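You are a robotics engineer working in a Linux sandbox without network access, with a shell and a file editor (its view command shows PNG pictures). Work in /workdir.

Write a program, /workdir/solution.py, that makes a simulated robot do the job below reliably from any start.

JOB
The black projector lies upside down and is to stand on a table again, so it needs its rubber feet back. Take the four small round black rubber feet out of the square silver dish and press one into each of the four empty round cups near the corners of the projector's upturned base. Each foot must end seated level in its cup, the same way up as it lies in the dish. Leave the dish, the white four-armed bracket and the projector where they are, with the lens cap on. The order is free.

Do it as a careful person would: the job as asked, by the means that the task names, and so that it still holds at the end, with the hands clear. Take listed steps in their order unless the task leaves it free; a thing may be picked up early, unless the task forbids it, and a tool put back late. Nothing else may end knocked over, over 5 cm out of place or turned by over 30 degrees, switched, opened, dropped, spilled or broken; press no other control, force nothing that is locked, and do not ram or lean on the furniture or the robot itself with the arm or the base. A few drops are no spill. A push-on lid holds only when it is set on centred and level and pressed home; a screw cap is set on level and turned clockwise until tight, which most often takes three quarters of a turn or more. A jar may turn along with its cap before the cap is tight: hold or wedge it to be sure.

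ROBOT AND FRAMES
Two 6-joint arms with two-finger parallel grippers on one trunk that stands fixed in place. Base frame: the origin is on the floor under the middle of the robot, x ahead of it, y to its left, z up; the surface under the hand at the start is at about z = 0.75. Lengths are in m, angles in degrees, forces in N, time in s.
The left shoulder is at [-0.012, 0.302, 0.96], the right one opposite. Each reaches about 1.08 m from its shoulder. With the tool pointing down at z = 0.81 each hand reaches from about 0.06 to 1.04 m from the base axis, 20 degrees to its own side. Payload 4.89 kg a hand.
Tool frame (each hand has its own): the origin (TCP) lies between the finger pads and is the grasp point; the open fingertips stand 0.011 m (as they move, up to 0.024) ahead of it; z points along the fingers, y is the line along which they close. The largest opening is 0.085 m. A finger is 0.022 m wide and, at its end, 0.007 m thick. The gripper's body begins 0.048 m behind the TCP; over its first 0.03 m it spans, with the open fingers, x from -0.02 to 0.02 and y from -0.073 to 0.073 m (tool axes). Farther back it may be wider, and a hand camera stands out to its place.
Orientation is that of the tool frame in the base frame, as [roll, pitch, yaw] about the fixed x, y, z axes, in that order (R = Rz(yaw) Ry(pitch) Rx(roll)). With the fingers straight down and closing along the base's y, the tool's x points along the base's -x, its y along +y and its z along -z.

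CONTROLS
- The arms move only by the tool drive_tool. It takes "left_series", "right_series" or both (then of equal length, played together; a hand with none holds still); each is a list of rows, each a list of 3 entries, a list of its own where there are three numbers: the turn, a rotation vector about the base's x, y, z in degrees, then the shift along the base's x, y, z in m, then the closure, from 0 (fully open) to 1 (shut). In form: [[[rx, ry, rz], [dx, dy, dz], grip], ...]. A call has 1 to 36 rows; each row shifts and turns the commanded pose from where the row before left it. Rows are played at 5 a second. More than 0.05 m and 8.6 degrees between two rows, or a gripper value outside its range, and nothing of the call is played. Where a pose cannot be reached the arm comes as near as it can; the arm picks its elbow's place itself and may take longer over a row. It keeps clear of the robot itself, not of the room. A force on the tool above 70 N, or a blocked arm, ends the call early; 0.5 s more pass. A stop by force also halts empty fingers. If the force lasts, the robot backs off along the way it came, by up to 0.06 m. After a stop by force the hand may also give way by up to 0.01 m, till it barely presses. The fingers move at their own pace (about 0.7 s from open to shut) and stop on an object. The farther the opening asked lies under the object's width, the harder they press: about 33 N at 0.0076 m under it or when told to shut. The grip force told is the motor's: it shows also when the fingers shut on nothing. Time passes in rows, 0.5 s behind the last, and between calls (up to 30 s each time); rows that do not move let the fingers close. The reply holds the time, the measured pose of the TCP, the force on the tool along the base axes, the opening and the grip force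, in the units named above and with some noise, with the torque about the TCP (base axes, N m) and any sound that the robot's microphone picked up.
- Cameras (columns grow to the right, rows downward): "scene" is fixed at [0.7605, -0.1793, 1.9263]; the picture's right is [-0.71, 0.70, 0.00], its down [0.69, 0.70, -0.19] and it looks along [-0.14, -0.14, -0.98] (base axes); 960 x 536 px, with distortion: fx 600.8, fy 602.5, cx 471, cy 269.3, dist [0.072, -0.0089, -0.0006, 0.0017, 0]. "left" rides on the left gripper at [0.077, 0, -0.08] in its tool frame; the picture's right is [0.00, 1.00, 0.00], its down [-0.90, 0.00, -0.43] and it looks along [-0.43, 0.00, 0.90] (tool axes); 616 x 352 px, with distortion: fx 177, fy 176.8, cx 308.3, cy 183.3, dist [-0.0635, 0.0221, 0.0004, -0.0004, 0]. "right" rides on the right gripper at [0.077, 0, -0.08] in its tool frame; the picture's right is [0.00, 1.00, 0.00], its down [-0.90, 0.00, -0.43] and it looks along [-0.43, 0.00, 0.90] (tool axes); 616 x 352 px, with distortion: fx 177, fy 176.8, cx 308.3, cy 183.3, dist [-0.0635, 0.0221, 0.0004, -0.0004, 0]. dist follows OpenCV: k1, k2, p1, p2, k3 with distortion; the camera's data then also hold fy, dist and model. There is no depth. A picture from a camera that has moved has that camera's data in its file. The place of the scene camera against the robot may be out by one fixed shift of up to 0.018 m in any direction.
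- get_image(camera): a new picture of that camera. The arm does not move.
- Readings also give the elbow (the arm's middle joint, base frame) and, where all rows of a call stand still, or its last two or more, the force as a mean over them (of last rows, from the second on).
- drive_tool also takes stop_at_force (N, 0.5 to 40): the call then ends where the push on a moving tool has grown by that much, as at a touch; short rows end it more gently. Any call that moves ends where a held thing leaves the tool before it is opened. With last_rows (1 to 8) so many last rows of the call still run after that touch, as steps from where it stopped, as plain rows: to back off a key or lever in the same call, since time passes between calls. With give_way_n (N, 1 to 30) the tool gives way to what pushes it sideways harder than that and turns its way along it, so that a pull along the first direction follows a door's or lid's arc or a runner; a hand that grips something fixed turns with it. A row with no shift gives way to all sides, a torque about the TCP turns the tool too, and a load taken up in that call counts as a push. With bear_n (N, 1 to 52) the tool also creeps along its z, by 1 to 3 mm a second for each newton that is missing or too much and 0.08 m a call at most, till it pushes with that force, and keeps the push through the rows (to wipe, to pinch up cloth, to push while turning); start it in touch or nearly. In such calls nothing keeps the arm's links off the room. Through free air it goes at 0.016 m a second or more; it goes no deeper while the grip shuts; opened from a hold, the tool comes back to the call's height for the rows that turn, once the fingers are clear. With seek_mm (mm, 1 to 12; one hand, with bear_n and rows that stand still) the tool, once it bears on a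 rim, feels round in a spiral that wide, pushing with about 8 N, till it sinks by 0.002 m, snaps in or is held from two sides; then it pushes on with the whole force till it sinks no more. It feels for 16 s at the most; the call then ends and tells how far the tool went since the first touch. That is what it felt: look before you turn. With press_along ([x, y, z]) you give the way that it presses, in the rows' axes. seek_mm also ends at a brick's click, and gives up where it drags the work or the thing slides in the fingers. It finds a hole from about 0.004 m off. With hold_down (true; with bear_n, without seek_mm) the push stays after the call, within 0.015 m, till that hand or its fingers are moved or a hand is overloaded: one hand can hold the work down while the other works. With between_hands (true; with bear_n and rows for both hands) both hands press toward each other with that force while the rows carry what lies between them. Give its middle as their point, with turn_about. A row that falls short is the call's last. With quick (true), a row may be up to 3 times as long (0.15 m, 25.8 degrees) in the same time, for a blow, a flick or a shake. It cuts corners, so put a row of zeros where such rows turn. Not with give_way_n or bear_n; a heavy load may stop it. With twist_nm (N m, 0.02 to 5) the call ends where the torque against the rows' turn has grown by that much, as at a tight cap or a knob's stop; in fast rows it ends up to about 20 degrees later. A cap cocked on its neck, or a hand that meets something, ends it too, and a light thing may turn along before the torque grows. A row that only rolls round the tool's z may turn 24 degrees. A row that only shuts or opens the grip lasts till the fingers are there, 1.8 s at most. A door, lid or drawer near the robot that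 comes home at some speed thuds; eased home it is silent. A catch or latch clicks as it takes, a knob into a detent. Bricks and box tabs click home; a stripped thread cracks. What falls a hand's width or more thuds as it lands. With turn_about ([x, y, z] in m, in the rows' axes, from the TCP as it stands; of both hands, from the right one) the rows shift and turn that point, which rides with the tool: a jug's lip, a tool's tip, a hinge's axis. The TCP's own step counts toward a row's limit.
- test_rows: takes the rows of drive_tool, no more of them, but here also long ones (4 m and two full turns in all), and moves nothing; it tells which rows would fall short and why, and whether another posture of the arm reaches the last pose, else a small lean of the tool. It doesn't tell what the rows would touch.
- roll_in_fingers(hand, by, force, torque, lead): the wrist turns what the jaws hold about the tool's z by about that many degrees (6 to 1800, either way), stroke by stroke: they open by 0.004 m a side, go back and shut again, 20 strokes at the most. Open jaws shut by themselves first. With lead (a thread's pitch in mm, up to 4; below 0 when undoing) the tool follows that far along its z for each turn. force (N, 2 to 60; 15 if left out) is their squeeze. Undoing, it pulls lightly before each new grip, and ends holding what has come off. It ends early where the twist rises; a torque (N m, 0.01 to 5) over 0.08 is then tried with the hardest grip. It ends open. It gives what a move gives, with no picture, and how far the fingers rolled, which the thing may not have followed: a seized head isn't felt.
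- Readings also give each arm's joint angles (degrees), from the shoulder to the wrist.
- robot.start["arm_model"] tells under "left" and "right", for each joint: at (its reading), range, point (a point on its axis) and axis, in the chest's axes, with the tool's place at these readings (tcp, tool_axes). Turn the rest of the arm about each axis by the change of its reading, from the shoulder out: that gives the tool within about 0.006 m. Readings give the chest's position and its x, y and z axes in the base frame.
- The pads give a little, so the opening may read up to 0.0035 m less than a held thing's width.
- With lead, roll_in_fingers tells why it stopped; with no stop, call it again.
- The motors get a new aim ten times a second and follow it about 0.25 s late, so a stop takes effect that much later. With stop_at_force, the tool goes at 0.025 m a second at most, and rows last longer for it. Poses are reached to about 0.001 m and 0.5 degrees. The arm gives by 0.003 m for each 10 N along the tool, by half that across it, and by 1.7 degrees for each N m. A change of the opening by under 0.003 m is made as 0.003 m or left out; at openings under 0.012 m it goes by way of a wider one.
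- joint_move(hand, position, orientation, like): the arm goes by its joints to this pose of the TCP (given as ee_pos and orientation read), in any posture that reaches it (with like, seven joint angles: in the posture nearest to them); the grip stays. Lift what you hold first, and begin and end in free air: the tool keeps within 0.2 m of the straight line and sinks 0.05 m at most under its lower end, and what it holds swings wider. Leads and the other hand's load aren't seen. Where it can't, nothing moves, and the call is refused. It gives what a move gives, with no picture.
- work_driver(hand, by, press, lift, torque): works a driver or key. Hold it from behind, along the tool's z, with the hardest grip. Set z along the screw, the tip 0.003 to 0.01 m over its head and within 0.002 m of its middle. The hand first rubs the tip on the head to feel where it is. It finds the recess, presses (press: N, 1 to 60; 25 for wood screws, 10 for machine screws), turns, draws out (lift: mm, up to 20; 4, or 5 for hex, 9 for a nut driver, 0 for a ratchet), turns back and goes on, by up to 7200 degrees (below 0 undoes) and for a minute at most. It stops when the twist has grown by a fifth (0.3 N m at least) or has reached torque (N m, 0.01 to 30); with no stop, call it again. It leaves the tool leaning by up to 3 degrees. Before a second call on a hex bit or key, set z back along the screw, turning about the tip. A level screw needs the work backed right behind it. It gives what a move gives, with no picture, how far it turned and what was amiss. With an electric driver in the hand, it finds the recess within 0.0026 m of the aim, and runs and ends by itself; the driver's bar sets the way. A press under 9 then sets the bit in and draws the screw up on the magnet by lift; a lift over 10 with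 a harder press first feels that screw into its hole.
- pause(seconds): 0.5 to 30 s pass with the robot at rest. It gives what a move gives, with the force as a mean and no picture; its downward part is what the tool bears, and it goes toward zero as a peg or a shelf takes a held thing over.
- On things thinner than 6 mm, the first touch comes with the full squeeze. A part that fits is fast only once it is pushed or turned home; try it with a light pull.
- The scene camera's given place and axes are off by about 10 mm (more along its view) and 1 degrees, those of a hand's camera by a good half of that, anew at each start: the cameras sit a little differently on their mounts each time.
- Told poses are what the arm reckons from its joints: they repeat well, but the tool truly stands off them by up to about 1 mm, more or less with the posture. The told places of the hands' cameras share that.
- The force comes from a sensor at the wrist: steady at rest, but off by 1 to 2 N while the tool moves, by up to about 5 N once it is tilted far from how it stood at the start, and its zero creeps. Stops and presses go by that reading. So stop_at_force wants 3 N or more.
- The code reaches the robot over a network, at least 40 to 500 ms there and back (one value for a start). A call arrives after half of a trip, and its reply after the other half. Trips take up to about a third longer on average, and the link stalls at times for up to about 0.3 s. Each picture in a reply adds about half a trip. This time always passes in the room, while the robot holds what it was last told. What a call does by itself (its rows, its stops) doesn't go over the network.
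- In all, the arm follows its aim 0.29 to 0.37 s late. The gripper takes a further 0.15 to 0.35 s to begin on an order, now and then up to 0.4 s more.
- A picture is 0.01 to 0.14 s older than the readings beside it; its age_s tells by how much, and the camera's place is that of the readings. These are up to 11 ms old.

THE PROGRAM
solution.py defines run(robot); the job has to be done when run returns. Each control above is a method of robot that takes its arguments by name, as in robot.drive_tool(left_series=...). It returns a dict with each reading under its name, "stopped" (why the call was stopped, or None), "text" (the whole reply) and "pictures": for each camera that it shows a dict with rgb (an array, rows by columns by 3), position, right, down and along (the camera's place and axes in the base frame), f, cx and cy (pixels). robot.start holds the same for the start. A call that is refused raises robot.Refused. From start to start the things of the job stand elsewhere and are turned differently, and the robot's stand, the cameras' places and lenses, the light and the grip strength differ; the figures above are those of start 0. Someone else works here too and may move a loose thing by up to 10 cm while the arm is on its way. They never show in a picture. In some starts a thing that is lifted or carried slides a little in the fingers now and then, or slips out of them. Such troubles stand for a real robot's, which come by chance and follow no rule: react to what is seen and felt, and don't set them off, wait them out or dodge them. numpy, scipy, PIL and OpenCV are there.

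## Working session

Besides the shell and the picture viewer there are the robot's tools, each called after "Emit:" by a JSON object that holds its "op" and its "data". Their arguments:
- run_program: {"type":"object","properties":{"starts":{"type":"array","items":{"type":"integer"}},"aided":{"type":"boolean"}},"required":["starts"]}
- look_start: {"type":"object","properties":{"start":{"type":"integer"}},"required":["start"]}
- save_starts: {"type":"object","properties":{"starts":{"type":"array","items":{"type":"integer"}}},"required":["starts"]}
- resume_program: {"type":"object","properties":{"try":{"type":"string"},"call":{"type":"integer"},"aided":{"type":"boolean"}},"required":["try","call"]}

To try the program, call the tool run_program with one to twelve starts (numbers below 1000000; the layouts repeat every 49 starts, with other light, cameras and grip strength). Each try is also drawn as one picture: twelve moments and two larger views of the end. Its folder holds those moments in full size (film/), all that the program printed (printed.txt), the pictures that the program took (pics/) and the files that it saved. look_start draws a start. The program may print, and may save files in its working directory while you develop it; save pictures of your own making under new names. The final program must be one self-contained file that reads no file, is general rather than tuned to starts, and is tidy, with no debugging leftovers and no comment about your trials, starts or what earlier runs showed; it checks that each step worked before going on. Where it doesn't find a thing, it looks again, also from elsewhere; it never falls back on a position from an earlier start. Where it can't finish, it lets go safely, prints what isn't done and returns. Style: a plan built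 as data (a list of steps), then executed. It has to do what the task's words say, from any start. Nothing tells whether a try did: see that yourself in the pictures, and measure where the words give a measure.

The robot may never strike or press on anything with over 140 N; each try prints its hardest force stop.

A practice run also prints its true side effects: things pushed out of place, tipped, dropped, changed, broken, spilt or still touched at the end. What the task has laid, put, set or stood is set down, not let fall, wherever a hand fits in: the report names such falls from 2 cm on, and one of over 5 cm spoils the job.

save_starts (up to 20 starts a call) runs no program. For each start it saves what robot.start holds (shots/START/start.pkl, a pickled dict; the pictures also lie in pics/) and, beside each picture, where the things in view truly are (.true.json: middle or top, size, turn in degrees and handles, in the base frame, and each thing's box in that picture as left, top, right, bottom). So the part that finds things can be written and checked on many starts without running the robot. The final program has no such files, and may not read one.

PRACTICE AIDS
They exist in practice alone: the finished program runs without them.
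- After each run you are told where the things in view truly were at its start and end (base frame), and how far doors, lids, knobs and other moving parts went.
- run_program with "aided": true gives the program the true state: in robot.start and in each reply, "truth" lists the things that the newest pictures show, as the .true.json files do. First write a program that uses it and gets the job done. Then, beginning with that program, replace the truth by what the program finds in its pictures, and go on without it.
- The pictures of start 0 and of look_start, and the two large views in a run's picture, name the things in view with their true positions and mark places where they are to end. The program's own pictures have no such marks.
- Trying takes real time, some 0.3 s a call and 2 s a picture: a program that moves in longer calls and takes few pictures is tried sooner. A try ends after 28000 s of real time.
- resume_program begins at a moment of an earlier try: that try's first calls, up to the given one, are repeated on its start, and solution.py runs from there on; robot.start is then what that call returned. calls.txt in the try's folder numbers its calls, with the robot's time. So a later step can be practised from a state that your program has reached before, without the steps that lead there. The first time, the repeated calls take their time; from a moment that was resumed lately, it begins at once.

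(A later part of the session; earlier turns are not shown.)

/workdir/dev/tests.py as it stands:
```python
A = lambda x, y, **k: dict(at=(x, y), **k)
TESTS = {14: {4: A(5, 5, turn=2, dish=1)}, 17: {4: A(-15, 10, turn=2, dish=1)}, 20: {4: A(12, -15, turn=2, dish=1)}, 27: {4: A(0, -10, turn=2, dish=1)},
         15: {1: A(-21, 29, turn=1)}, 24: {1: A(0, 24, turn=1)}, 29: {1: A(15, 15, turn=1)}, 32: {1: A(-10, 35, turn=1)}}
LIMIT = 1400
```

Emit:
{"op": "run_program", "data": {"starts": [161,164,167,174,162,171,176,179], "aided": true}}

```text
start 161: the program ran to its end; ended at 1331 s after 891 calls; force stops 0; side effects: none; picture: runs/041_start161/film.png
truly, at the start (base frame, m): lens side rear foot cup top [0.771, 0.369, 0.865], turned 3.0 degrees; lens side front foot cup top [0.779, 0.211, 0.865], turned 3.0 degrees; vent side rear foot cup top [0.542, 0.358, 0.865], turned 3.0 degrees; vent side front foot cup top [0.55, 0.2, 0.865], turned 3.0 degrees; screw dish middle [0.63, -0.05, 0.756], turned -90.0 degrees; projector middle [0.661, 0.268, 0.81], turned 3.0 degrees; lens cap middle [0.75, 0.117, 0.822], turned 3.0 degrees; ceiling bracket middle [1.256, -0.29, 0.775], turned -90.0 degrees; dust filter middle [0.518, 0.29, 0.817], turned 3.0 degrees; tilt foot middle [0.682, 0.173, 0.857], turned 3.0 degrees
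truly, at the end (base frame, m): lens side rear foot cup top [0.771, 0.369, 0.865], turned 3.0 degrees; lens side front foot cup top [0.779, 0.211, 0.865], turned 3.0 degrees; rubber foot middle [0.543, 0.358, 0.868], turned -67.0 degrees; vent side rear foot cup top [0.542, 0.358, 0.865], turned 3.0 degrees; rubber foot middle [0.551, 0.2, 0.868], turned -108.0 degrees; vent side front foot cup top [0.55, 0.2, 0.865], turned 3.0 degrees; screw dish middle [0.63, -0.05, 0.756], turned -90.0 degrees; projector middle [0.661, 0.268, 0.81], turned 3.0 degrees; lens cap middle [0.751, 0.117, 0.822], turned 3.0 degrees; ceiling bracket middle [1.256, -0.29, 0.775], turned -90.0 degrees; tilt foot middle [0.682, 0.173, 0.857], turned 3.0 degrees; focus ring middle [0.75, 0.126, 0.822], turned to 20.0 degrees (shut 0.0, open 120.0); dust filter middle [0.518, 0.29, 0.817], turned 3.0 degrees
truly, parts that move: focus ring turns from 0 (shut) to 120 (open) degrees: 20 at the start, 20 to 20 on the way, 20 at the end; console power button slides from 0 (shut) to 2 (open) mm: -0 at the start, -0 to -0 on the way, -0 at the end; projector source button slides from 0 (shut) to 2 (open) mm: -0 at the start, -0 to -0 on the way, -0 at the end; projector power button slides from 0 (shut) to 2 (open) mm: -0 at the start, -0 to -0 on the way, -0 at the end; inner pliers handle turns from 0 (shut) to 172 (open) degrees: -0 at the start, -0 to -0 on the way, -0 at the end; outer pliers handle turns from 0 (shut) to 172 (open) degrees: -0 at the start, -0 to -0 on the way, -0 at the end
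carry (vent side front): test.
fetch (vent side front): the fingers missed the foot.
All four feet are seated.

start 164: the program ran to its end; ended at 903 s after 592 calls; force stops 0; side effects: none; picture: runs/041_start164/film.png
truly, at the start (base frame, m): lens side rear foot cup top [0.8, 0.314, 0.865], turned -35.0 degrees; lens side front foot cup top [0.711, 0.183, 0.865], turned -35.0 degrees; vent side rear foot cup top [0.612, 0.443, 0.865], turned -35.0 degrees; vent side front foot cup top [0.522, 0.313, 0.865], turned -35.0 degrees; screw dish middle [0.58, -0.05, 0.756], turned -90.0 degrees; projector middle [0.652, 0.3, 0.81], turned -35.0 degrees; lens cap middle [0.631, 0.125, 0.822], turned -35.0 degrees; ceiling bracket middle [1.206, -0.29, 0.775], turned -90.0 degrees; dust filter middle [0.551, 0.404, 0.817], turned -35.0 degrees; tilt foot middle [0.61, 0.211, 0.857], turned -35.0 degrees; focus ring middle [0.636, 0.133, 0.822], turned to 20.0 degrees (shut 0.0, open 120.0)
truly, at the end (base frame, m): rubber foot middle [0.8, 0.314, 0.868], turned 28.0 degrees; lens side rear foot cup top [0.8, 0.314, 0.865], turned -35.0 degrees; rubber foot middle [0.71, 0.183, 0.868], turned 23.0 degrees; lens side front foot cup top [0.711, 0.183, 0.865], turned -35.0 degrees; rubber foot middle [0.612, 0.443, 0.868], turned -49.0 degrees; vent side rear foot cup top [0.612, 0.443, 0.865], turned -35.0 degrees; rubber foot middle [0.522, 0.313, 0.868], turned -134.0 degrees; vent side front foot cup top [0.522, 0.313, 0.865], turned -35.0 degrees; screw dish middle [0.58, -0.049, 0.756], turned -91.0 degrees; projector middle [0.652, 0.3, 0.81], turned -35.0 degrees; lens cap middle [0.631, 0.125, 0.822], turned -35.0 degrees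; ceiling bracket middle [1.206, -0.29, 0.775], turned -90.0 degrees; tilt foot middle [0.61, 0.211, 0.857], turned -35.0 degrees; focus ring middle [0.637, 0.133, 0.822], turned to 20.0 degrees (shut 0.0, open 120.0); dust filter middle [0.552, 0.404, 0.817], turned -35.0 degrees
truly, parts that move: focus ring turns from 0 (shut) to 120 (open) degrees: 20 at the start, 20 to 20 on the way, 20 at the end; console power button slides from 0 (shut) to 2 (open) mm: -0 at the start, -0 to -0 on the way, -0 at the end
carry (vent side front): left arm: stopped in row 3 (left hand): the held thing left the tool; the commanded pose is now the measured one.
All four feet are seated.

start 167: the program ran to its end; ended at 1401 s after 902 calls; force stops 0; side effects: none; picture: runs/041_start167/film.png
truly, at the start (base frame, m): lens side rear foot cup top [0.661, -0.186, 0.865], turned 177.0 degrees; lens side front foot cup top [0.668, -0.027, 0.865], turned 177.0 degrees; vent side rear foot cup top [0.89, -0.196, 0.865], turned 177.0 degrees; vent side front foot cup top [0.897, -0.037, 0.865], turned 177.0 degrees; screw dish middle [0.53, -0.05, 0.756], turned -90.0 degrees; projector middle [0.78, -0.095, 0.81], turned 177.0 degrees; lens cap middle [0.705, 0.064, 0.822], turned 177.0 degrees; ceiling bracket middle [1.156, -0.29, 0.775], turned -90.0 degrees; focus ring middle [0.705, 0.054, 0.822], turned to 20.0 degrees (shut 0.0, open 120.0); tilt foot middle [0.768, 0.002, 0.857], turned 177.0 degrees
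truly, at the end (base frame, m): rubber foot middle [0.661, -0.185, 0.868], turned -80.0 degrees; lens side rear foot cup top [0.661, -0.186, 0.865], turned 177.0 degrees; lens side front foot cup top [0.668, -0.028, 0.865], turned 177.0 degrees; rubber foot middle [0.89, -0.196, 0.868], turned -73.0 degrees; vent side rear foot cup top [0.89, -0.196, 0.865], turned 177.0 degrees; rubber foot middle [0.88, -0.068, 0.862], turned -65.0 degrees; vent side front foot cup top [0.897, -0.038, 0.865], turned 177.0 degrees; screw dish middle [0.53, -0.05, 0.756], turned -90.0 degrees; projector middle [0.78, -0.095, 0.81], turned 177.0 degrees; ceiling bracket middle [1.156, -0.29, 0.775], turned -90.0 degrees; dust filter middle [0.921, -0.131, 0.817], turned 177.0 degrees; tilt foot middle [0.768, 0.002, 0.857], turned 177.0 degrees; projector source button middle [0.739, -0.235, 0.796], slid to -0.0 (shut 0.0, open 0.002); projector power button middle [0.694, -0.233, 0.796], slid to -0.0 (shut 0.0, open 0.002); precision screwdriver middle [1.007, -0.274, 0.757], turned 39.0 degrees; inner pliers handle middle [0.985, -0.302, 0.756], turned to -0.0 degrees (shut 0.0, open 172.0)
truly, parts that move: focus ring turns from 0 (shut) to 120 (open) degrees: 20 at the start, 20 to 20 on the way, 20 at the end; console power button slides from 0 (shut) to 2 (open) mm: -0 at the start, -0 to -0 on the way, -0 at the end; inner pliers handle turns from 0 (shut) to 172 (open) degrees: -0 at the start, -0 to -0 on the way, -0 at the end; outer pliers handle turns from 0 (shut) to 172 (open) degrees: -0 at the start, -0 to -0 on the way, -0 at the end; first bracket arm slides from -46 (shut) to 24 (open) mm: -0 at the start, -0 to -0 on the way, -0 at the end; first arm pivot turns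 from -60 (shut) to 40 (open) degrees: -0 at the start, -0 to -0 on the way, -0 at the end; second bracket arm slides from -48 (shut) to 22 (open) mm: 0 at the start, 0 to 0 on the way, 0 at the end; projector source button slides from 0 (shut) to 2 (open) mm: -0 at the start, -0 to -0 on the way, -0 at the end
carry (vent side front): test.

start 174: the program ran to its end; ended at 828 s after 640 calls; force stops 0; side effects: none; picture: runs/041_start174/film.png
truly, at the start (base frame, m): rubber foot middle [0.598, -0.018, 0.756], turned -90.0 degrees; lens side rear foot cup top [0.928, -0.087, 0.865], turned -124.0 degrees; rubber foot middle [0.562, -0.018, 0.756], turned -90.0 degrees; lens side front foot cup top [0.797, 0.002, 0.865], turned -124.0 degrees; rubber foot middle [0.598, 0.018, 0.756], turned -90.0 degrees; vent side rear foot cup top [1.057, 0.102, 0.865], turned -124.0 degrees; rubber foot middle [0.562, 0.018, 0.756], turned -90.0 degrees; vent side front foot cup top [0.926, 0.191, 0.865], turned -124.0 degrees; screw dish middle [0.58, 0.0, 0.756], turned -90.0 degrees; projector middle [0.913, 0.062, 0.81], turned -124.0 degrees; lens cap middle [0.739, 0.082, 0.822], turned -124.0 degrees; ceiling bracket middle [1.206, -0.24, 0.775], turned -90.0 degrees; focus ring middle [0.747, 0.076, 0.822], turned to 20.0 degrees (shut 0.0, open 120.0); tilt foot middle [0.825, 0.103, 0.857], turned -124.0 degrees
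truly, at the end (base frame, m): rubber foot middle [0.928, -0.087, 0.868], turned -57.0 degrees; lens side rear foot cup top [0.928, -0.087, 0.865], turned -124.0 degrees; rubber foot middle [0.796, 0.003, 0.868], turned -57.0 degrees; lens side front foot cup top [0.797, 0.002, 0.865], turned -124.0 degrees; rubber foot middle [1.056, 0.102, 0.868], turned -45.0 degrees; vent side rear foot cup top [1.057, 0.102, 0.865], turned -124.0 degrees; rubber foot middle [0.926, 0.192, 0.868], turned 19.0 degrees; vent side front foot cup top [0.926, 0.191, 0.865], turned -124.0 degrees; screw dish middle [0.58, 0.0, 0.756], turned -90.0 degrees; projector middle [0.913, 0.062, 0.81], turned -124.0 degrees; lens cap middle [0.739, 0.082, 0.822], turned -124.0 degrees; ceiling bracket middle [1.206, -0.24, 0.775], turned -90.0 degrees; tilt foot middle [0.825, 0.103, 0.857], turned -124.0 degrees; focus ring middle [0.747, 0.076, 0.822], turned to 20.0 degrees (shut 0.0, open 120.0); dust filter middle [1.017, 0.163, 0.817], turned -124.0 degrees; precision screwdriver middle [1.057, -0.224, 0.757], turned 39.0 degrees
truly, parts that move: focus ring turns from 0 (shut) to 120 (open) degrees: 20 at the start, 20 to 20 on the way, 20 at the end; console power button slides from 0 (shut) to 2 (open) mm: -0 at the start, -0 to -0 on the way, -0 at the end; inner pliers handle turns from 0 (shut) to 172 (open) degrees: -0 at the start, -0 to -0 on the way, -0 at the end; outer pliers handle turns from 0 (shut) to 172 (open) degrees: -0 at the start, -0 to -0 on the way, -0 at the end
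carry (vent side front): test.
All four feet are seated.

start 162: the program ran to its end; ended at 857 s after 629 calls; force stops 0; side effects: none; picture: runs/041_start162/film.png
truly, at the start (base frame, m): rubber foot middle [0.598, -0.018, 0.756], turned -90.0 degrees; lens side rear foot cup top [1.005, 0.139, 0.865], turned -34.0 degrees; rubber foot middle [0.562, -0.018, 0.756], turned -90.0 degrees; lens side front foot cup top [0.917, 0.007, 0.865], turned -34.0 degrees; rubber foot middle [0.598, 0.018, 0.756], turned -90.0 degrees; vent side rear foot cup top [0.814, 0.266, 0.865], turned -34.0 degrees; rubber foot middle [0.562, 0.018, 0.756], turned -90.0 degrees; vent side front foot cup top [0.726, 0.134, 0.865], turned -34.0 degrees; screw dish middle [0.58, 0.0, 0.756], turned -90.0 degrees; projector middle [0.856, 0.123, 0.81], turned -34.0 degrees; lens cap middle [0.838, -0.052, 0.822], turned -34.0 degrees; ceiling bracket middle [1.206, -0.24, 0.775], turned -90.0 degrees; tilt foot middle [0.816, 0.034, 0.857], turned -34.0 degrees; dust filter middle [0.754, 0.226, 0.817], turned -34.0 degrees; focus ring middle [0.843, -0.044, 0.822], turned to 20.0 degrees (shut 0.0, open 120.0)
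truly, at the end (base frame, m): rubber foot middle [1.004, 0.14, 0.868], turned -71.0 degrees; lens side rear foot cup top [1.005, 0.139, 0.865], turned -34.0 degrees; rubber foot middle [0.917, 0.007, 0.868], turned -52.0 degrees; lens side front foot cup top [0.917, 0.007, 0.865], turned -34.0 degrees; rubber foot middle [0.814, 0.266, 0.868], turned 168.0 degrees; vent side rear foot cup top [0.814, 0.266, 0.865], turned -34.0 degrees; rubber foot middle [0.726, 0.134, 0.868], turned -67.0 degrees; vent side front foot cup top [0.726, 0.134, 0.865], turned -34.0 degrees; screw dish middle [0.58, 0.0, 0.756], turned -90.0 degrees; projector middle [0.856, 0.123, 0.81], turned -34.0 degrees; lens cap middle [0.838, -0.052, 0.822], turned -34.0 degrees; ceiling bracket middle [1.206, -0.24, 0.775], turned -90.0 degrees; tilt foot middle [0.816, 0.034, 0.857], turned -34.0 degrees; focus ring middle [0.843, -0.044, 0.822], turned to 20.0 degrees (shut 0.0, open 120.0); dust filter middle [0.754, 0.226, 0.817], turned -34.0 degrees; precision screwdriver middle [1.057, -0.224, 0.757], turned 39.0 degrees
truly, parts that move: focus ring turns from 0 (shut) to 120 (open) degrees: 20 at the start, 20 to 20 on the way, 20 at the end; console power button slides from 0 (shut) to 2 (open) mm: -0 at the start, -0 to -0 on the way, -0 at the end
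carry (lens side rear): test.
All four feet are seated.

start 171: the program ran to its end; ended at 665 s after 552 calls; force stops 0; side effects: none; picture: runs/041_start171/film.png
truly, at the start (base frame, m): rubber foot middle [0.648, -0.068, 0.756], turned -90.0 degrees; lens side rear foot cup top [1.013, -0.041, 0.865], turned -110.0 degrees; rubber foot middle [0.612, -0.068, 0.756], turned -90.0 degrees; lens side front foot cup top [0.864, 0.012, 0.865], turned -110.0 degrees; rubber foot middle [0.648, -0.032, 0.756], turned -90.0 degrees; vent side rear foot cup top [1.091, 0.174, 0.865], turned -110.0 degrees; rubber foot middle [0.612, -0.032, 0.756], turned -90.0 degrees; vent side front foot cup top [0.942, 0.228, 0.865], turned -110.0 degrees; screw dish middle [0.63, -0.05, 0.756], turned -90.0 degrees; projector middle [0.962, 0.099, 0.81], turned -110.0 degrees; lens cap middle [0.788, 0.075, 0.822], turned -110.0 degrees; ceiling bracket middle [1.256, -0.29, 0.775], turned -90.0 degrees; focus ring middle [0.797, 0.071, 0.822], turned to 20.0 degrees (shut 0.0, open 120.0); tilt foot middle [0.866, 0.116, 0.857], turned -110.0 degrees
truly, at the end (base frame, m): rubber foot middle [1.014, -0.041, 0.868], turned 11.0 degrees; lens side rear foot cup top [1.014, -0.041, 0.865], turned -110.0 degrees; rubber foot middle [0.865, 0.013, 0.868], turned -70.0 degrees; lens side front foot cup top [0.864, 0.012, 0.865], turned -110.0 degrees; rubber foot middle [1.091, 0.175, 0.868], turned -53.0 degrees; vent side rear foot cup top [1.091, 0.174, 0.865], turned -110.0 degrees; rubber foot middle [0.942, 0.228, 0.868], turned -42.0 degrees; vent side front foot cup top [0.942, 0.228, 0.865], turned -110.0 degrees; screw dish middle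 [0.63, -0.05, 0.756], turned -90.0 degrees; projector middle [0.962, 0.099, 0.81], turned -110.0 degrees; lens cap middle [0.788, 0.075, 0.822], turned -110.0 degrees; ceiling bracket middle [1.256, -0.29, 0.775], turned -90.0 degrees; tilt foot middle [0.866, 0.116, 0.857], turned -110.0 degrees; focus ring middle [0.797, 0.071, 0.822], turned to 20.0 degrees (shut 0.0, open 120.0); dust filter middle [1.038, 0.222, 0.817], turned -110.0 degrees; precision screwdriver middle [1.107, -0.274, 0.757], turned 39.0 degrees
truly, parts that move: focus ring turns from 0 (shut) to 120 (open) degrees: 20 at the start, 20 to 20 on the way, 20 at the end; console power button slides from 0 (shut) to 2 (open) mm: -0 at the start, -0 to -0 on the way, -0 at the end
carry (lens side rear): the left arm does not reach that far.
All four feet are seated.

start 176: the program ran to its end; ended at 816 s after 654 calls; force stops 0; side effects: none; picture: runs/041_start176/film.png
truly, at the start (base frame, m): lens side rear foot cup top [0.86, -0.079, 0.865], turned -124.0 degrees; lens side front foot cup top [0.729, 0.01, 0.865], turned -124.0 degrees; vent side rear foot cup top [0.99, 0.109, 0.865], turned -124.0 degrees; vent side front foot cup top [0.859, 0.199, 0.865], turned -124.0 degrees; screw dish middle [0.53, -0.05, 0.756], turned -90.0 degrees; projector middle [0.846, 0.069, 0.81], turned -124.0 degrees; lens cap middle [0.671, 0.09, 0.822], turned -124.0 degrees; ceiling bracket middle [1.156, -0.29, 0.775], turned -90.0 degrees; tilt foot middle [0.758, 0.111, 0.857], turned -124.0 degrees; focus ring middle [0.679, 0.084, 0.822], turned to 20.0 degrees (shut 0.0, open 120.0)
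truly, at the end (base frame, m): rubber foot middle [0.861, -0.079, 0.868], turned -48.0 degrees; lens side rear foot cup top [0.86, -0.079, 0.865], turned -124.0 degrees; rubber foot middle [0.729, 0.011, 0.868], turned -60.0 degrees; lens side front foot cup top [0.729, 0.01, 0.865], turned -124.0 degrees; rubber foot middle [0.989, 0.109, 0.868], turned -22.0 degrees; vent side rear foot cup top [0.99, 0.109, 0.865], turned -124.0 degrees; vent side front foot cup top [0.859, 0.199, 0.865], turned -124.0 degrees; screw dish middle [0.53, -0.05, 0.756], turned -90.0 degrees; projector middle [0.846, 0.069, 0.81], turned -124.0 degrees; lens cap middle [0.671, 0.09, 0.822], turned -124.0 degrees; ceiling bracket middle [1.156, -0.29, 0.775], turned -90.0 degrees; tilt foot middle [0.758, 0.11, 0.857], turned -124.0 degrees; focus ring middle [0.679, 0.084, 0.822], turned to 20.0 degrees (shut 0.0, open 120.0); dust filter middle [0.95, 0.17, 0.817], turned -124.0 degrees; precision screwdriver middle [1.007, -0.274, 0.757], turned 39.0 degrees; inner pliers handle middle [0.985, -0.302, 0.756], turned to -0.0 degrees (shut 0.0, open 172.0)
truly, parts that move: focus ring turns from 0 (shut) to 120 (open) degrees: 20 at the start, 20 to 20 on the way, 20 at the end; console power button slides from 0 (shut) to 2 (open) mm: -0 at the start, -0 to -0 on the way, -0 at the end; inner pliers handle turns from 0 (shut) to 172 (open) degrees: -0 at the start, -0 to -0 on the way, -0 at the end; outer pliers handle turns from 0 (shut) to 172 (open) degrees: -0 at the start, -0 to -0 on the way, -0 at the end; first bracket arm slides from -46 (shut) to 24 (open) mm: -0 at the start, -0 to -0 on the way, -0 at the end; second bracket arm slides from -48 (shut) to 22 (open)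 mm: 0 at the start, 0 to 0 on the way, 0 at the end
carry (lens side rear): test.
All four feet are seated.

start 179: the program ran to its end; ended at 944 s after 751 calls; force stops 0; side effects: none; picture: runs/041_start179/film.png
truly, at the start (base frame, m): lens side rear foot cup top [0.932, 0.094, 0.865], turned -21.0 degrees; lens side front foot cup top [0.875, -0.054, 0.865], turned -21.0 degrees; vent side rear foot cup top [0.718, 0.176, 0.865], turned -21.0 degrees; vent side front foot cup top [0.662, 0.028, 0.865], turned -21.0 degrees; screw dish middle [0.53, 0.0, 0.756], turned -90.0 degrees; projector middle [0.791, 0.046, 0.81], turned -21.0 degrees; lens cap middle [0.811, -0.129, 0.822], turned -21.0 degrees; ceiling bracket middle [1.156, -0.24, 0.775], turned -90.0 degrees; dust filter middle [0.669, 0.124, 0.817], turned -21.0 degrees; tilt foot middle [0.771, -0.05, 0.857], turned -21.0 degrees; focus ring middle [0.815, -0.12, 0.822], turned to 20.0 degrees (shut 0.0, open 120.0)
truly, at the end (base frame, m): rubber foot middle [0.933, 0.095, 0.868], turned -78.0 degrees; lens side rear foot cup top [0.932, 0.094, 0.865], turned -21.0 degrees; rubber foot middle [0.876, -0.053, 0.868], turned -53.0 degrees; lens side front foot cup top [0.875, -0.054, 0.865], turned -21.0 degrees; rubber foot middle [0.719, 0.177, 0.868], turned -70.0 degrees; vent side rear foot cup top [0.719, 0.176, 0.865], turned -21.0 degrees; rubber foot middle [0.662, 0.028, 0.868], turned -79.0 degrees; vent side front foot cup top [0.662, 0.028, 0.865], turned -21.0 degrees; screw dish middle [0.53, 0.0, 0.756], turned -90.0 degrees; projector middle [0.791, 0.046, 0.81], turned -21.0 degrees; lens cap middle [0.812, -0.129, 0.822], turned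 -21.0 degrees; ceiling bracket middle [1.156, -0.24, 0.775], turned -90.0 degrees; tilt foot middle [0.771, -0.05, 0.857], turned -21.0 degrees; focus ring middle [0.815, -0.12, 0.822], turned to 20.0 degrees (shut 0.0, open 120.0); dust filter middle [0.669, 0.124, 0.817], turned -21.0 degrees; precision screwdriver middle [1.007, -0.224, 0.757], turned 39.0 degrees
truly, parts that move: focus ring turns from 0 (shut) to 120 (open) degrees: 20 at the start, 20 to 20 on the way, 20 at the end; console power button slides from 0 (shut) to 2 (open) mm: -0 at the start, -0 to -0 on the way, -0 at the end; inner pliers handle turns from 0 (shut) to 172 (open) degrees: -0 at the start, -0 to -0 on the way, -0 at the end; outer pliers handle turns from 0 (shut) to 172 (open) degrees: -0 at the start, -0 to -0 on the way, -0 at the end; second bracket arm slides from -48 (shut) to 22 (open) mm: 0 at the start, 0 to 0 on the way, 0 at the end; first bracket arm slides from -46 (shut) to 24 (open) mm: -0 at the start, -0 to -0 on the way, -0 at the end; second arm pivot turns from -60 (shut) to 40 (open) degrees: -0 at the start, -0 to -0 on the way, -0 at the end
carry (lens side rear): test.
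All four feet are seated.
```

```bash
cd /workdir; for s in 167 161; do echo "--- $s"; awk '/^PUT/{p=1} p' runs/041_start$s/dbg.txt | grep -v '^  cup\|^  try\|^  heights\|^  ledge\|dish score\|^  change\|^projector\|^dish\|^moved\|^  level\|^  way\|^  inspect.*0\.0[0-9]* \[\] ' | sed -E 's/([0-9]\.[0-9]{2})[0-9]{6,}/\1/g; s/\), \(.[EF].*\)\] /)..] /' | cut -c1-120 | head -48; done; grep -B8 -A3 -m1 '^STOP' runs/041_start164/dbg.txt | cut -c1-170
```

```text
--- 167
PUT []
TROUBLE carry test at [ 0.5592 -0.0324  0.8948] [([0.661, -0.185, 0.868], 0), ([0.668, -0.027, 0.868], 0), ([0.89, -0.19
== measure vent side front 659.1
== fetch vent side front 671.6
  inspect [ 0.5608 -0.0322  0.7538] 0.02 [('F', 0.46, 0, [21.3, 42.8, 0.3])..] [21.8, 29.8, -2.2]
  inspect [ 0.5603 -0.0192  0.7538] 0.01 [('F', 0.46, 0, [21.8, 42.3, 0.3])] [21.3, 42.8, -2.2]
  inspect [ 0.5388 -0.0592  0.7538] 0.01 [('F', 0.85, 0, [-0.2, 0.8, 0.3])] [-0.2, 2.8, -2.2]
  bench 0.16 [ 15. 180.] 110
grip floor -1.7 up 0.0 0.01 25.3
held [-0.1 -0.1  1.7] true ([0.9, -1.2, 2.5], 180)
  inspect [0.543 0.13  0.75 ] 0.02 [('F', 0.82, 0, [-0.5, 0.5, 0.5])] [0.0, 1.0, -2.0]
  inspect [0.5425 0.1295 0.75  ] 0.01 [('E', 0.63, 0, [0.5, 0.5, 0.5])] [-0.5, 0.5, -2.0]
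  inspect [0.543 0.13  0.75 ] 0.06 [('F', 0.93, 0, [-1.0, 0.5, 0.5])] [0.0, 1.0, -2.0]
  inspect [0.542  0.1295 0.75  ] 0.01 [('E', 0.65, 0, [0.0, 0.5, 0.5])] [-1.0, 0.5, -2.0]
  inspect [ 0.5388 -0.0612  0.7538] 0.06 [('F', 0.49, 1, [-98.7, -77.2, -115.5])..] [-129.2, -34.2, -114.2]
  inspect [ 0.5608 -0.0772  0.7538] 0.01 [('F', 0.46, 0, [-107.2, -50.2, -111.7])] [-107.2, -50.2, -114.2]
  inspect [ 0.5608 -0.0322  0.7538] 0.06 [('F', 0.54, 0, [-164.2, -51.2, -111.7])..] [-107.2, -5.2, -114.2]
  inspect [ 0.532  -0.05    0.7538] 0.04 [('F', 0.55, 0, [-107.0, -50.5, -111.7])..] [-136.0, -23.0, -114.2]
  inspect [ 0.532  -0.05    0.7538] 0.06 [('F', 0.56, 0, [-107.0, -50.0, -111.7])..] [-136.0, -23.0, -114.2]
  inspect [0.5477 0.1174 0.75  ] 0.03 [('F', 0.81, 0, [-0.8, 0.4, 0.5])] [4.7, -11.6, -2.0]
  inspect [0.532 0.15  0.75 ] 0.06 [('F', 0.92, 0, [-1.5, 0.0, 0.5])] [-11.0, 21.0, -2.0]
  lies 4.6 40.0 None [0. 1. 0.]
  bench 0.16 [ 15. 180.] 110
grip floor -1.8 up 0.3 0.01 25.3
held [-0.8  0.   1.5] true ([-0.8, 0.1, 1.7], 180)
  inspect [0.5448 0.1301 0.75  ] 0.02 [('F', 0.79, 0, [-0.7, 0.6, 0.5])] [-0.2, 0.1, -2.0]
  inspect [0.5443 0.1306 0.75  ] 0.01 [('E', 0.62, 0, [-0.7, 0.6, 0.5])] [-0.7, 0.6, -2.0]
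  inspect [0.5448 0.1301 0.75  ] 0.06 [('F', 0.91, 0, [-0.7, 0.1, 0.5])] [-0.2, 0.1, -2.0]
  inspect [0.5443 0.1301 0.75  ] 0.01 [('E', 0.63, 0, [0.3, 0.1, 0.5])] [-0.7, 0.1, -2.0]
  inspect [ 0.5388 -0.0612  0.7538] 0.06 [('F', 0.47, 1, [-98.7, -77.2, -115.5])..] [-129.2, -34.2, -114.2]
  inspect [ 0.5608 -0.0772  0.7538] 0.01 [('F', 0.47, 0, [-107.2, -50.2, -111.7])] [-107.2, -50.2, -114.2]
  inspect [ 0.5608 -0.0322  0.7538] 0.06 [('F', 0.50, 0, [-164.7, -50.7, -111.7])..] [-107.2, -5.2, -114.2]
  inspect [ 0.532  -0.052   0.7538] 0.04 [('F', 0.55, 0, [-107.0, -50.5, -111.7])..] [-136.0, -25.0, -114.2]
  inspect [ 0.532  -0.052   0.7538] 0.06 [('F', 0.5, 1, [-98.5, -77.0, -115.5])..] [-136.0, -25.0, -114.2]
  inspect [0.5507 0.1189 0.75  ] 0.03 [('F', 0.77, 0, [-0.3, 0.9, 0.5])] [5.7, -11.1, -2.0]
  inspect [ 0.6831 -0.0202  0.8586] 0.07 [('F', 0.44, 0, [-9.4, 49.3, -20.3])] [15.1, 6.8, -9.4]
  inspect [0.532 0.148 0.75 ] 0.06 [('F', 0.87, 0, [-1.0, 0.5, 0.5])] [-13.0, 18.0, -2.0]
  lies 4.6 40.0 None [0.5   0.866 0.   ]
  bench 0.16 [ 15. 180.] 110
grip floor -1.9 up -0.1 0.01 25.0
held [-0.2  0.2  2. ] true ([-0.5, -0.3, 2.6], 179)
  inspect [0.5445 0.1273 0.75  ] 0.02 [('F', 0.81, 0, None)] None
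  inspect [0.544  0.1278 0.75  ] 0.01 [('F', 0.76, 0, None)] None
  bench 0.16 [ 15. 180.] 110
grip floor -0.9 up 0.1 0.01 25.4
held [-0.7  0.3  0.7] true ([-0.7, -0.4, 0.6], 180)
  turned ([9.0, -0.4, -15.1], 0)
  inspect [0.5461 0.1305 0.75  ] 0.02 [('F', 0.95, 1, [-0.4, 1.0, -0.5])] [5.1, 3.5, -3.0]
--- 161
PUT []
TROUBLE carry test at [ 0.6696 -0.0378  0.8945] []
== measure vent side front 688.2
== fetch vent side front 702.4
  inspect [ 0.6699 -0.0379  0.7538] 0.06 [('E', 0.5, 0, [14.9, 32.1, 0.3])..] [34.9, 8.1, -2.2]
  inspect [ 0.6499 -0.0139  0.7538] 0.01 [('E', 0.49, 1, None)] None
  inspect [ 0.6079 -0.0139  0.7538] 0.01 [('F', 0.46, 0, [-33.1, 27.1, 0.3])] [-27.1, 32.1, -2.2]
  inspect [ 0.632  -0.05    0.7538] 0.04 [('F', 0.47, 0, [-34.0, 26.0, 0.3])..] [-3.0, -4.0, -2.2]
  inspect [ 0.632  -0.05    0.7538] 0.06 [('F', 0.47, 0, [-39.5, -38.5, 0.3])..] [-3.0, -4.0, -2.2]
  inspect [ 0.662  -0.019   0.7538] 0.01 [('F', 0.55, 0, None)] None
  inspect [0.5597 0.3215 0.8586] 0.07 [('F', 0.51, 1, [-23.8, -20.5, -18.5])] [16.7, -36.5, -9.4]
  inspect [0.5192 0.3375 0.847 ] 0.01 [('E', 0.49, 1, [-21.8, -20.5, -18.5])] [-23.8, -20.5, -21.0]
  inspect [0.667  0.1974 0.8586] 0.07 [('F', 0.50, 1, [-74.0, -45.1, -19.7])] [-111.0, -12.6, -9.4]
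  inspect [0.632 0.05  0.75 ] 0.06 [('E', 0.53, 1, [28.0, 31.0, 0.3])..] [-3.0, 96.0, -6.0]
  inspect [ 0.732 -0.05   0.75 ] 0.06 [('F', 0.46, 0, [76.0, 30.5, -3.5])] [97.0, -4.0, -6.0]
  lies -1.2 5.0 None None
  inspect [ 0.662  -0.021   0.7538] 0.06 [('F', 0.79, 0, [0.5, -2.0, 0.3])] [27.0, 25.0, -2.2]
  bench 1.13 [  15. -100.] 270
grip floor -3.2 up -0.2 0.0104 23.3
held [-0.3  0.3  3.4] true ([-1.5, -0.4, 4.0], 179)
  inspect [ 0.6493 -0.1492  0.75  ] 0.02 [('F', 0.75, 0, None)] None
  inspect [ 0.6508 -0.1497  0.75  ] 0.01 [('F', 0.75, 0, None)] None
  bench 1.13 [  15. -100.] 270
grip floor -2.7 up 0.4 0.0099 22.4
held [-0.5  0.   2.3] true ([0.0, -0.3, 2.2], 179)
  turned ([9.5, -0.9, -13.3], 0)
  inspect [ 0.6463 -0.1509  0.75  ] 0.02 [('F', 0.81, 1, [-0.2, -1.4, -0.5])] [-4.7, -3.9, -3.0]
grip floor -2.7 up -0.3 0.0064 0.1
TROUBLE fetch the fingers missed the foot at [ 0.6467 -0.15    0.7496] [([0.651, -0.146, 0.753], 0)]
== measure vent side front 1166.5
== fetch vent side front 1190.4
  inspect [ 0.6453 -0.1504  0.75  ] 0.02 [('F', 0.87, 1, [-0.2, 0.1, -0.5])] [-5.7, -4.4, -3.0]
  inspect [ 0.6508 -0.1459  0.75  ] 0.01 [('F', 0.87, 1, [0.3, -0.4, -0.5])] [-0.2, 0.1, -3.0]
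grip floor -3.7 up 0.2 0.0099 23.0
held [-0.3  0.4  3.5] true ([0.2, 0.1, 4.0], 0)
== carry vent side front 1230.4
== aim vent side front 1248.0
== regrip vent side front 1253.0
grip floor -2.0 up 0.0 0.0099 21.5
held [0.1 0.4 2. ] true ([0.7, 0.3, 2.8], 0)
== insert vent side front 1269.0
== press vent side front 1280.1
  released ([1.0, 0.0, 3.0], 0) True
  pressed 45.8 [-7.8  0.1 46.3]
END [([0.543, 0.358, 0.868], 0), ([0.551, 0.2, 0.868], 0)]
== carry vent side front 605.8
TEST {'at': (-15, 10), 'turn': 2, 'dish': 1}
  bench 0.9 [  15. -100.] 260
  inspect [ 0.595 -0.15   0.75 ] 0.02 [('F', 0.7799999713897705, 1, [-0.5, -0.0, -0.5])] [-1.0, 3.0, -3.0]
grip floor -1.9 up -0.2 0.0105 18.1
held [-1.3  0.1  2.1] true ([-1.0, -0.1, 2.0], 1)
  turned ([-4.6, -0.7, -14.2], 0)
  inspect [ 0.5962 -0.1526  0.75  ] 0.02 [('F', 0.7599999904632568, 1, [-0.8, -0.1, -0.5])] [5.2, 6.4, -3.0]
STOP stopped in row 3 (left hand): the held thing left the tool; the commanded pose is now the measured one [ 0.8 -1.7  0.3] 0.0059
TROUBLE carry left arm: stopped in row 3 (left hand): the held thing left the tool; the commanded pose is now the measured one at [ 0.597  -0.1521  0.7515] [([0.589, -0.1
== measure vent side front 693.0
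projector ([-0.2, -1.1], 0.7)
```

```bash
cd /workdir; wc -l dev/p*.py; cat dev/build.sh
```

```text
   429 dev/p1_see.py
   233 dev/p1_v2.py
   382 dev/p1_v4.py
   397 dev/p1_v5.py
   398 dev/p1_v6.py
   402 dev/p1_v7.py
   426 dev/p1_v8.py
   239 dev/p2_arm.py
   171 dev/p2_v2.py
   223 dev/p2_v3.py
   222 dev/p2_v4.py
   230 dev/p2_v5.py
   234 dev/p2_v6.py
   236 dev/p2_v8.py
   837 dev/p3_job.py
   300 dev/p3_v1.py
   354 dev/p3_v2.py
   585 dev/p3_v3.py
   670 dev/p3_v4.py
   712 dev/p3_v5.py
   718 dev/p3_v6.py
   777 dev/p3_v7.py
   793 dev/p3_v8.py
   818 dev/p3_v9.py
 10786 total
#!/bin/bash
# build.sh dev | final
cd /workdir/dev
if [ "$1" = final ]; then cat p1_see.py p2_arm.py p3_job.py | grep -v '#dbg$' > ../solution.py
else cat p1_see.py p2_arm.py p3_job.py keys.py tests.py hook.py > ../solution.py; fi
cat p1_see.py p2_arm.py p3_job.py keys.py tests.py hook.py > /tmp/sol.py
python3 -m py_compile ../solution.py && wc -l ../solution.py
```

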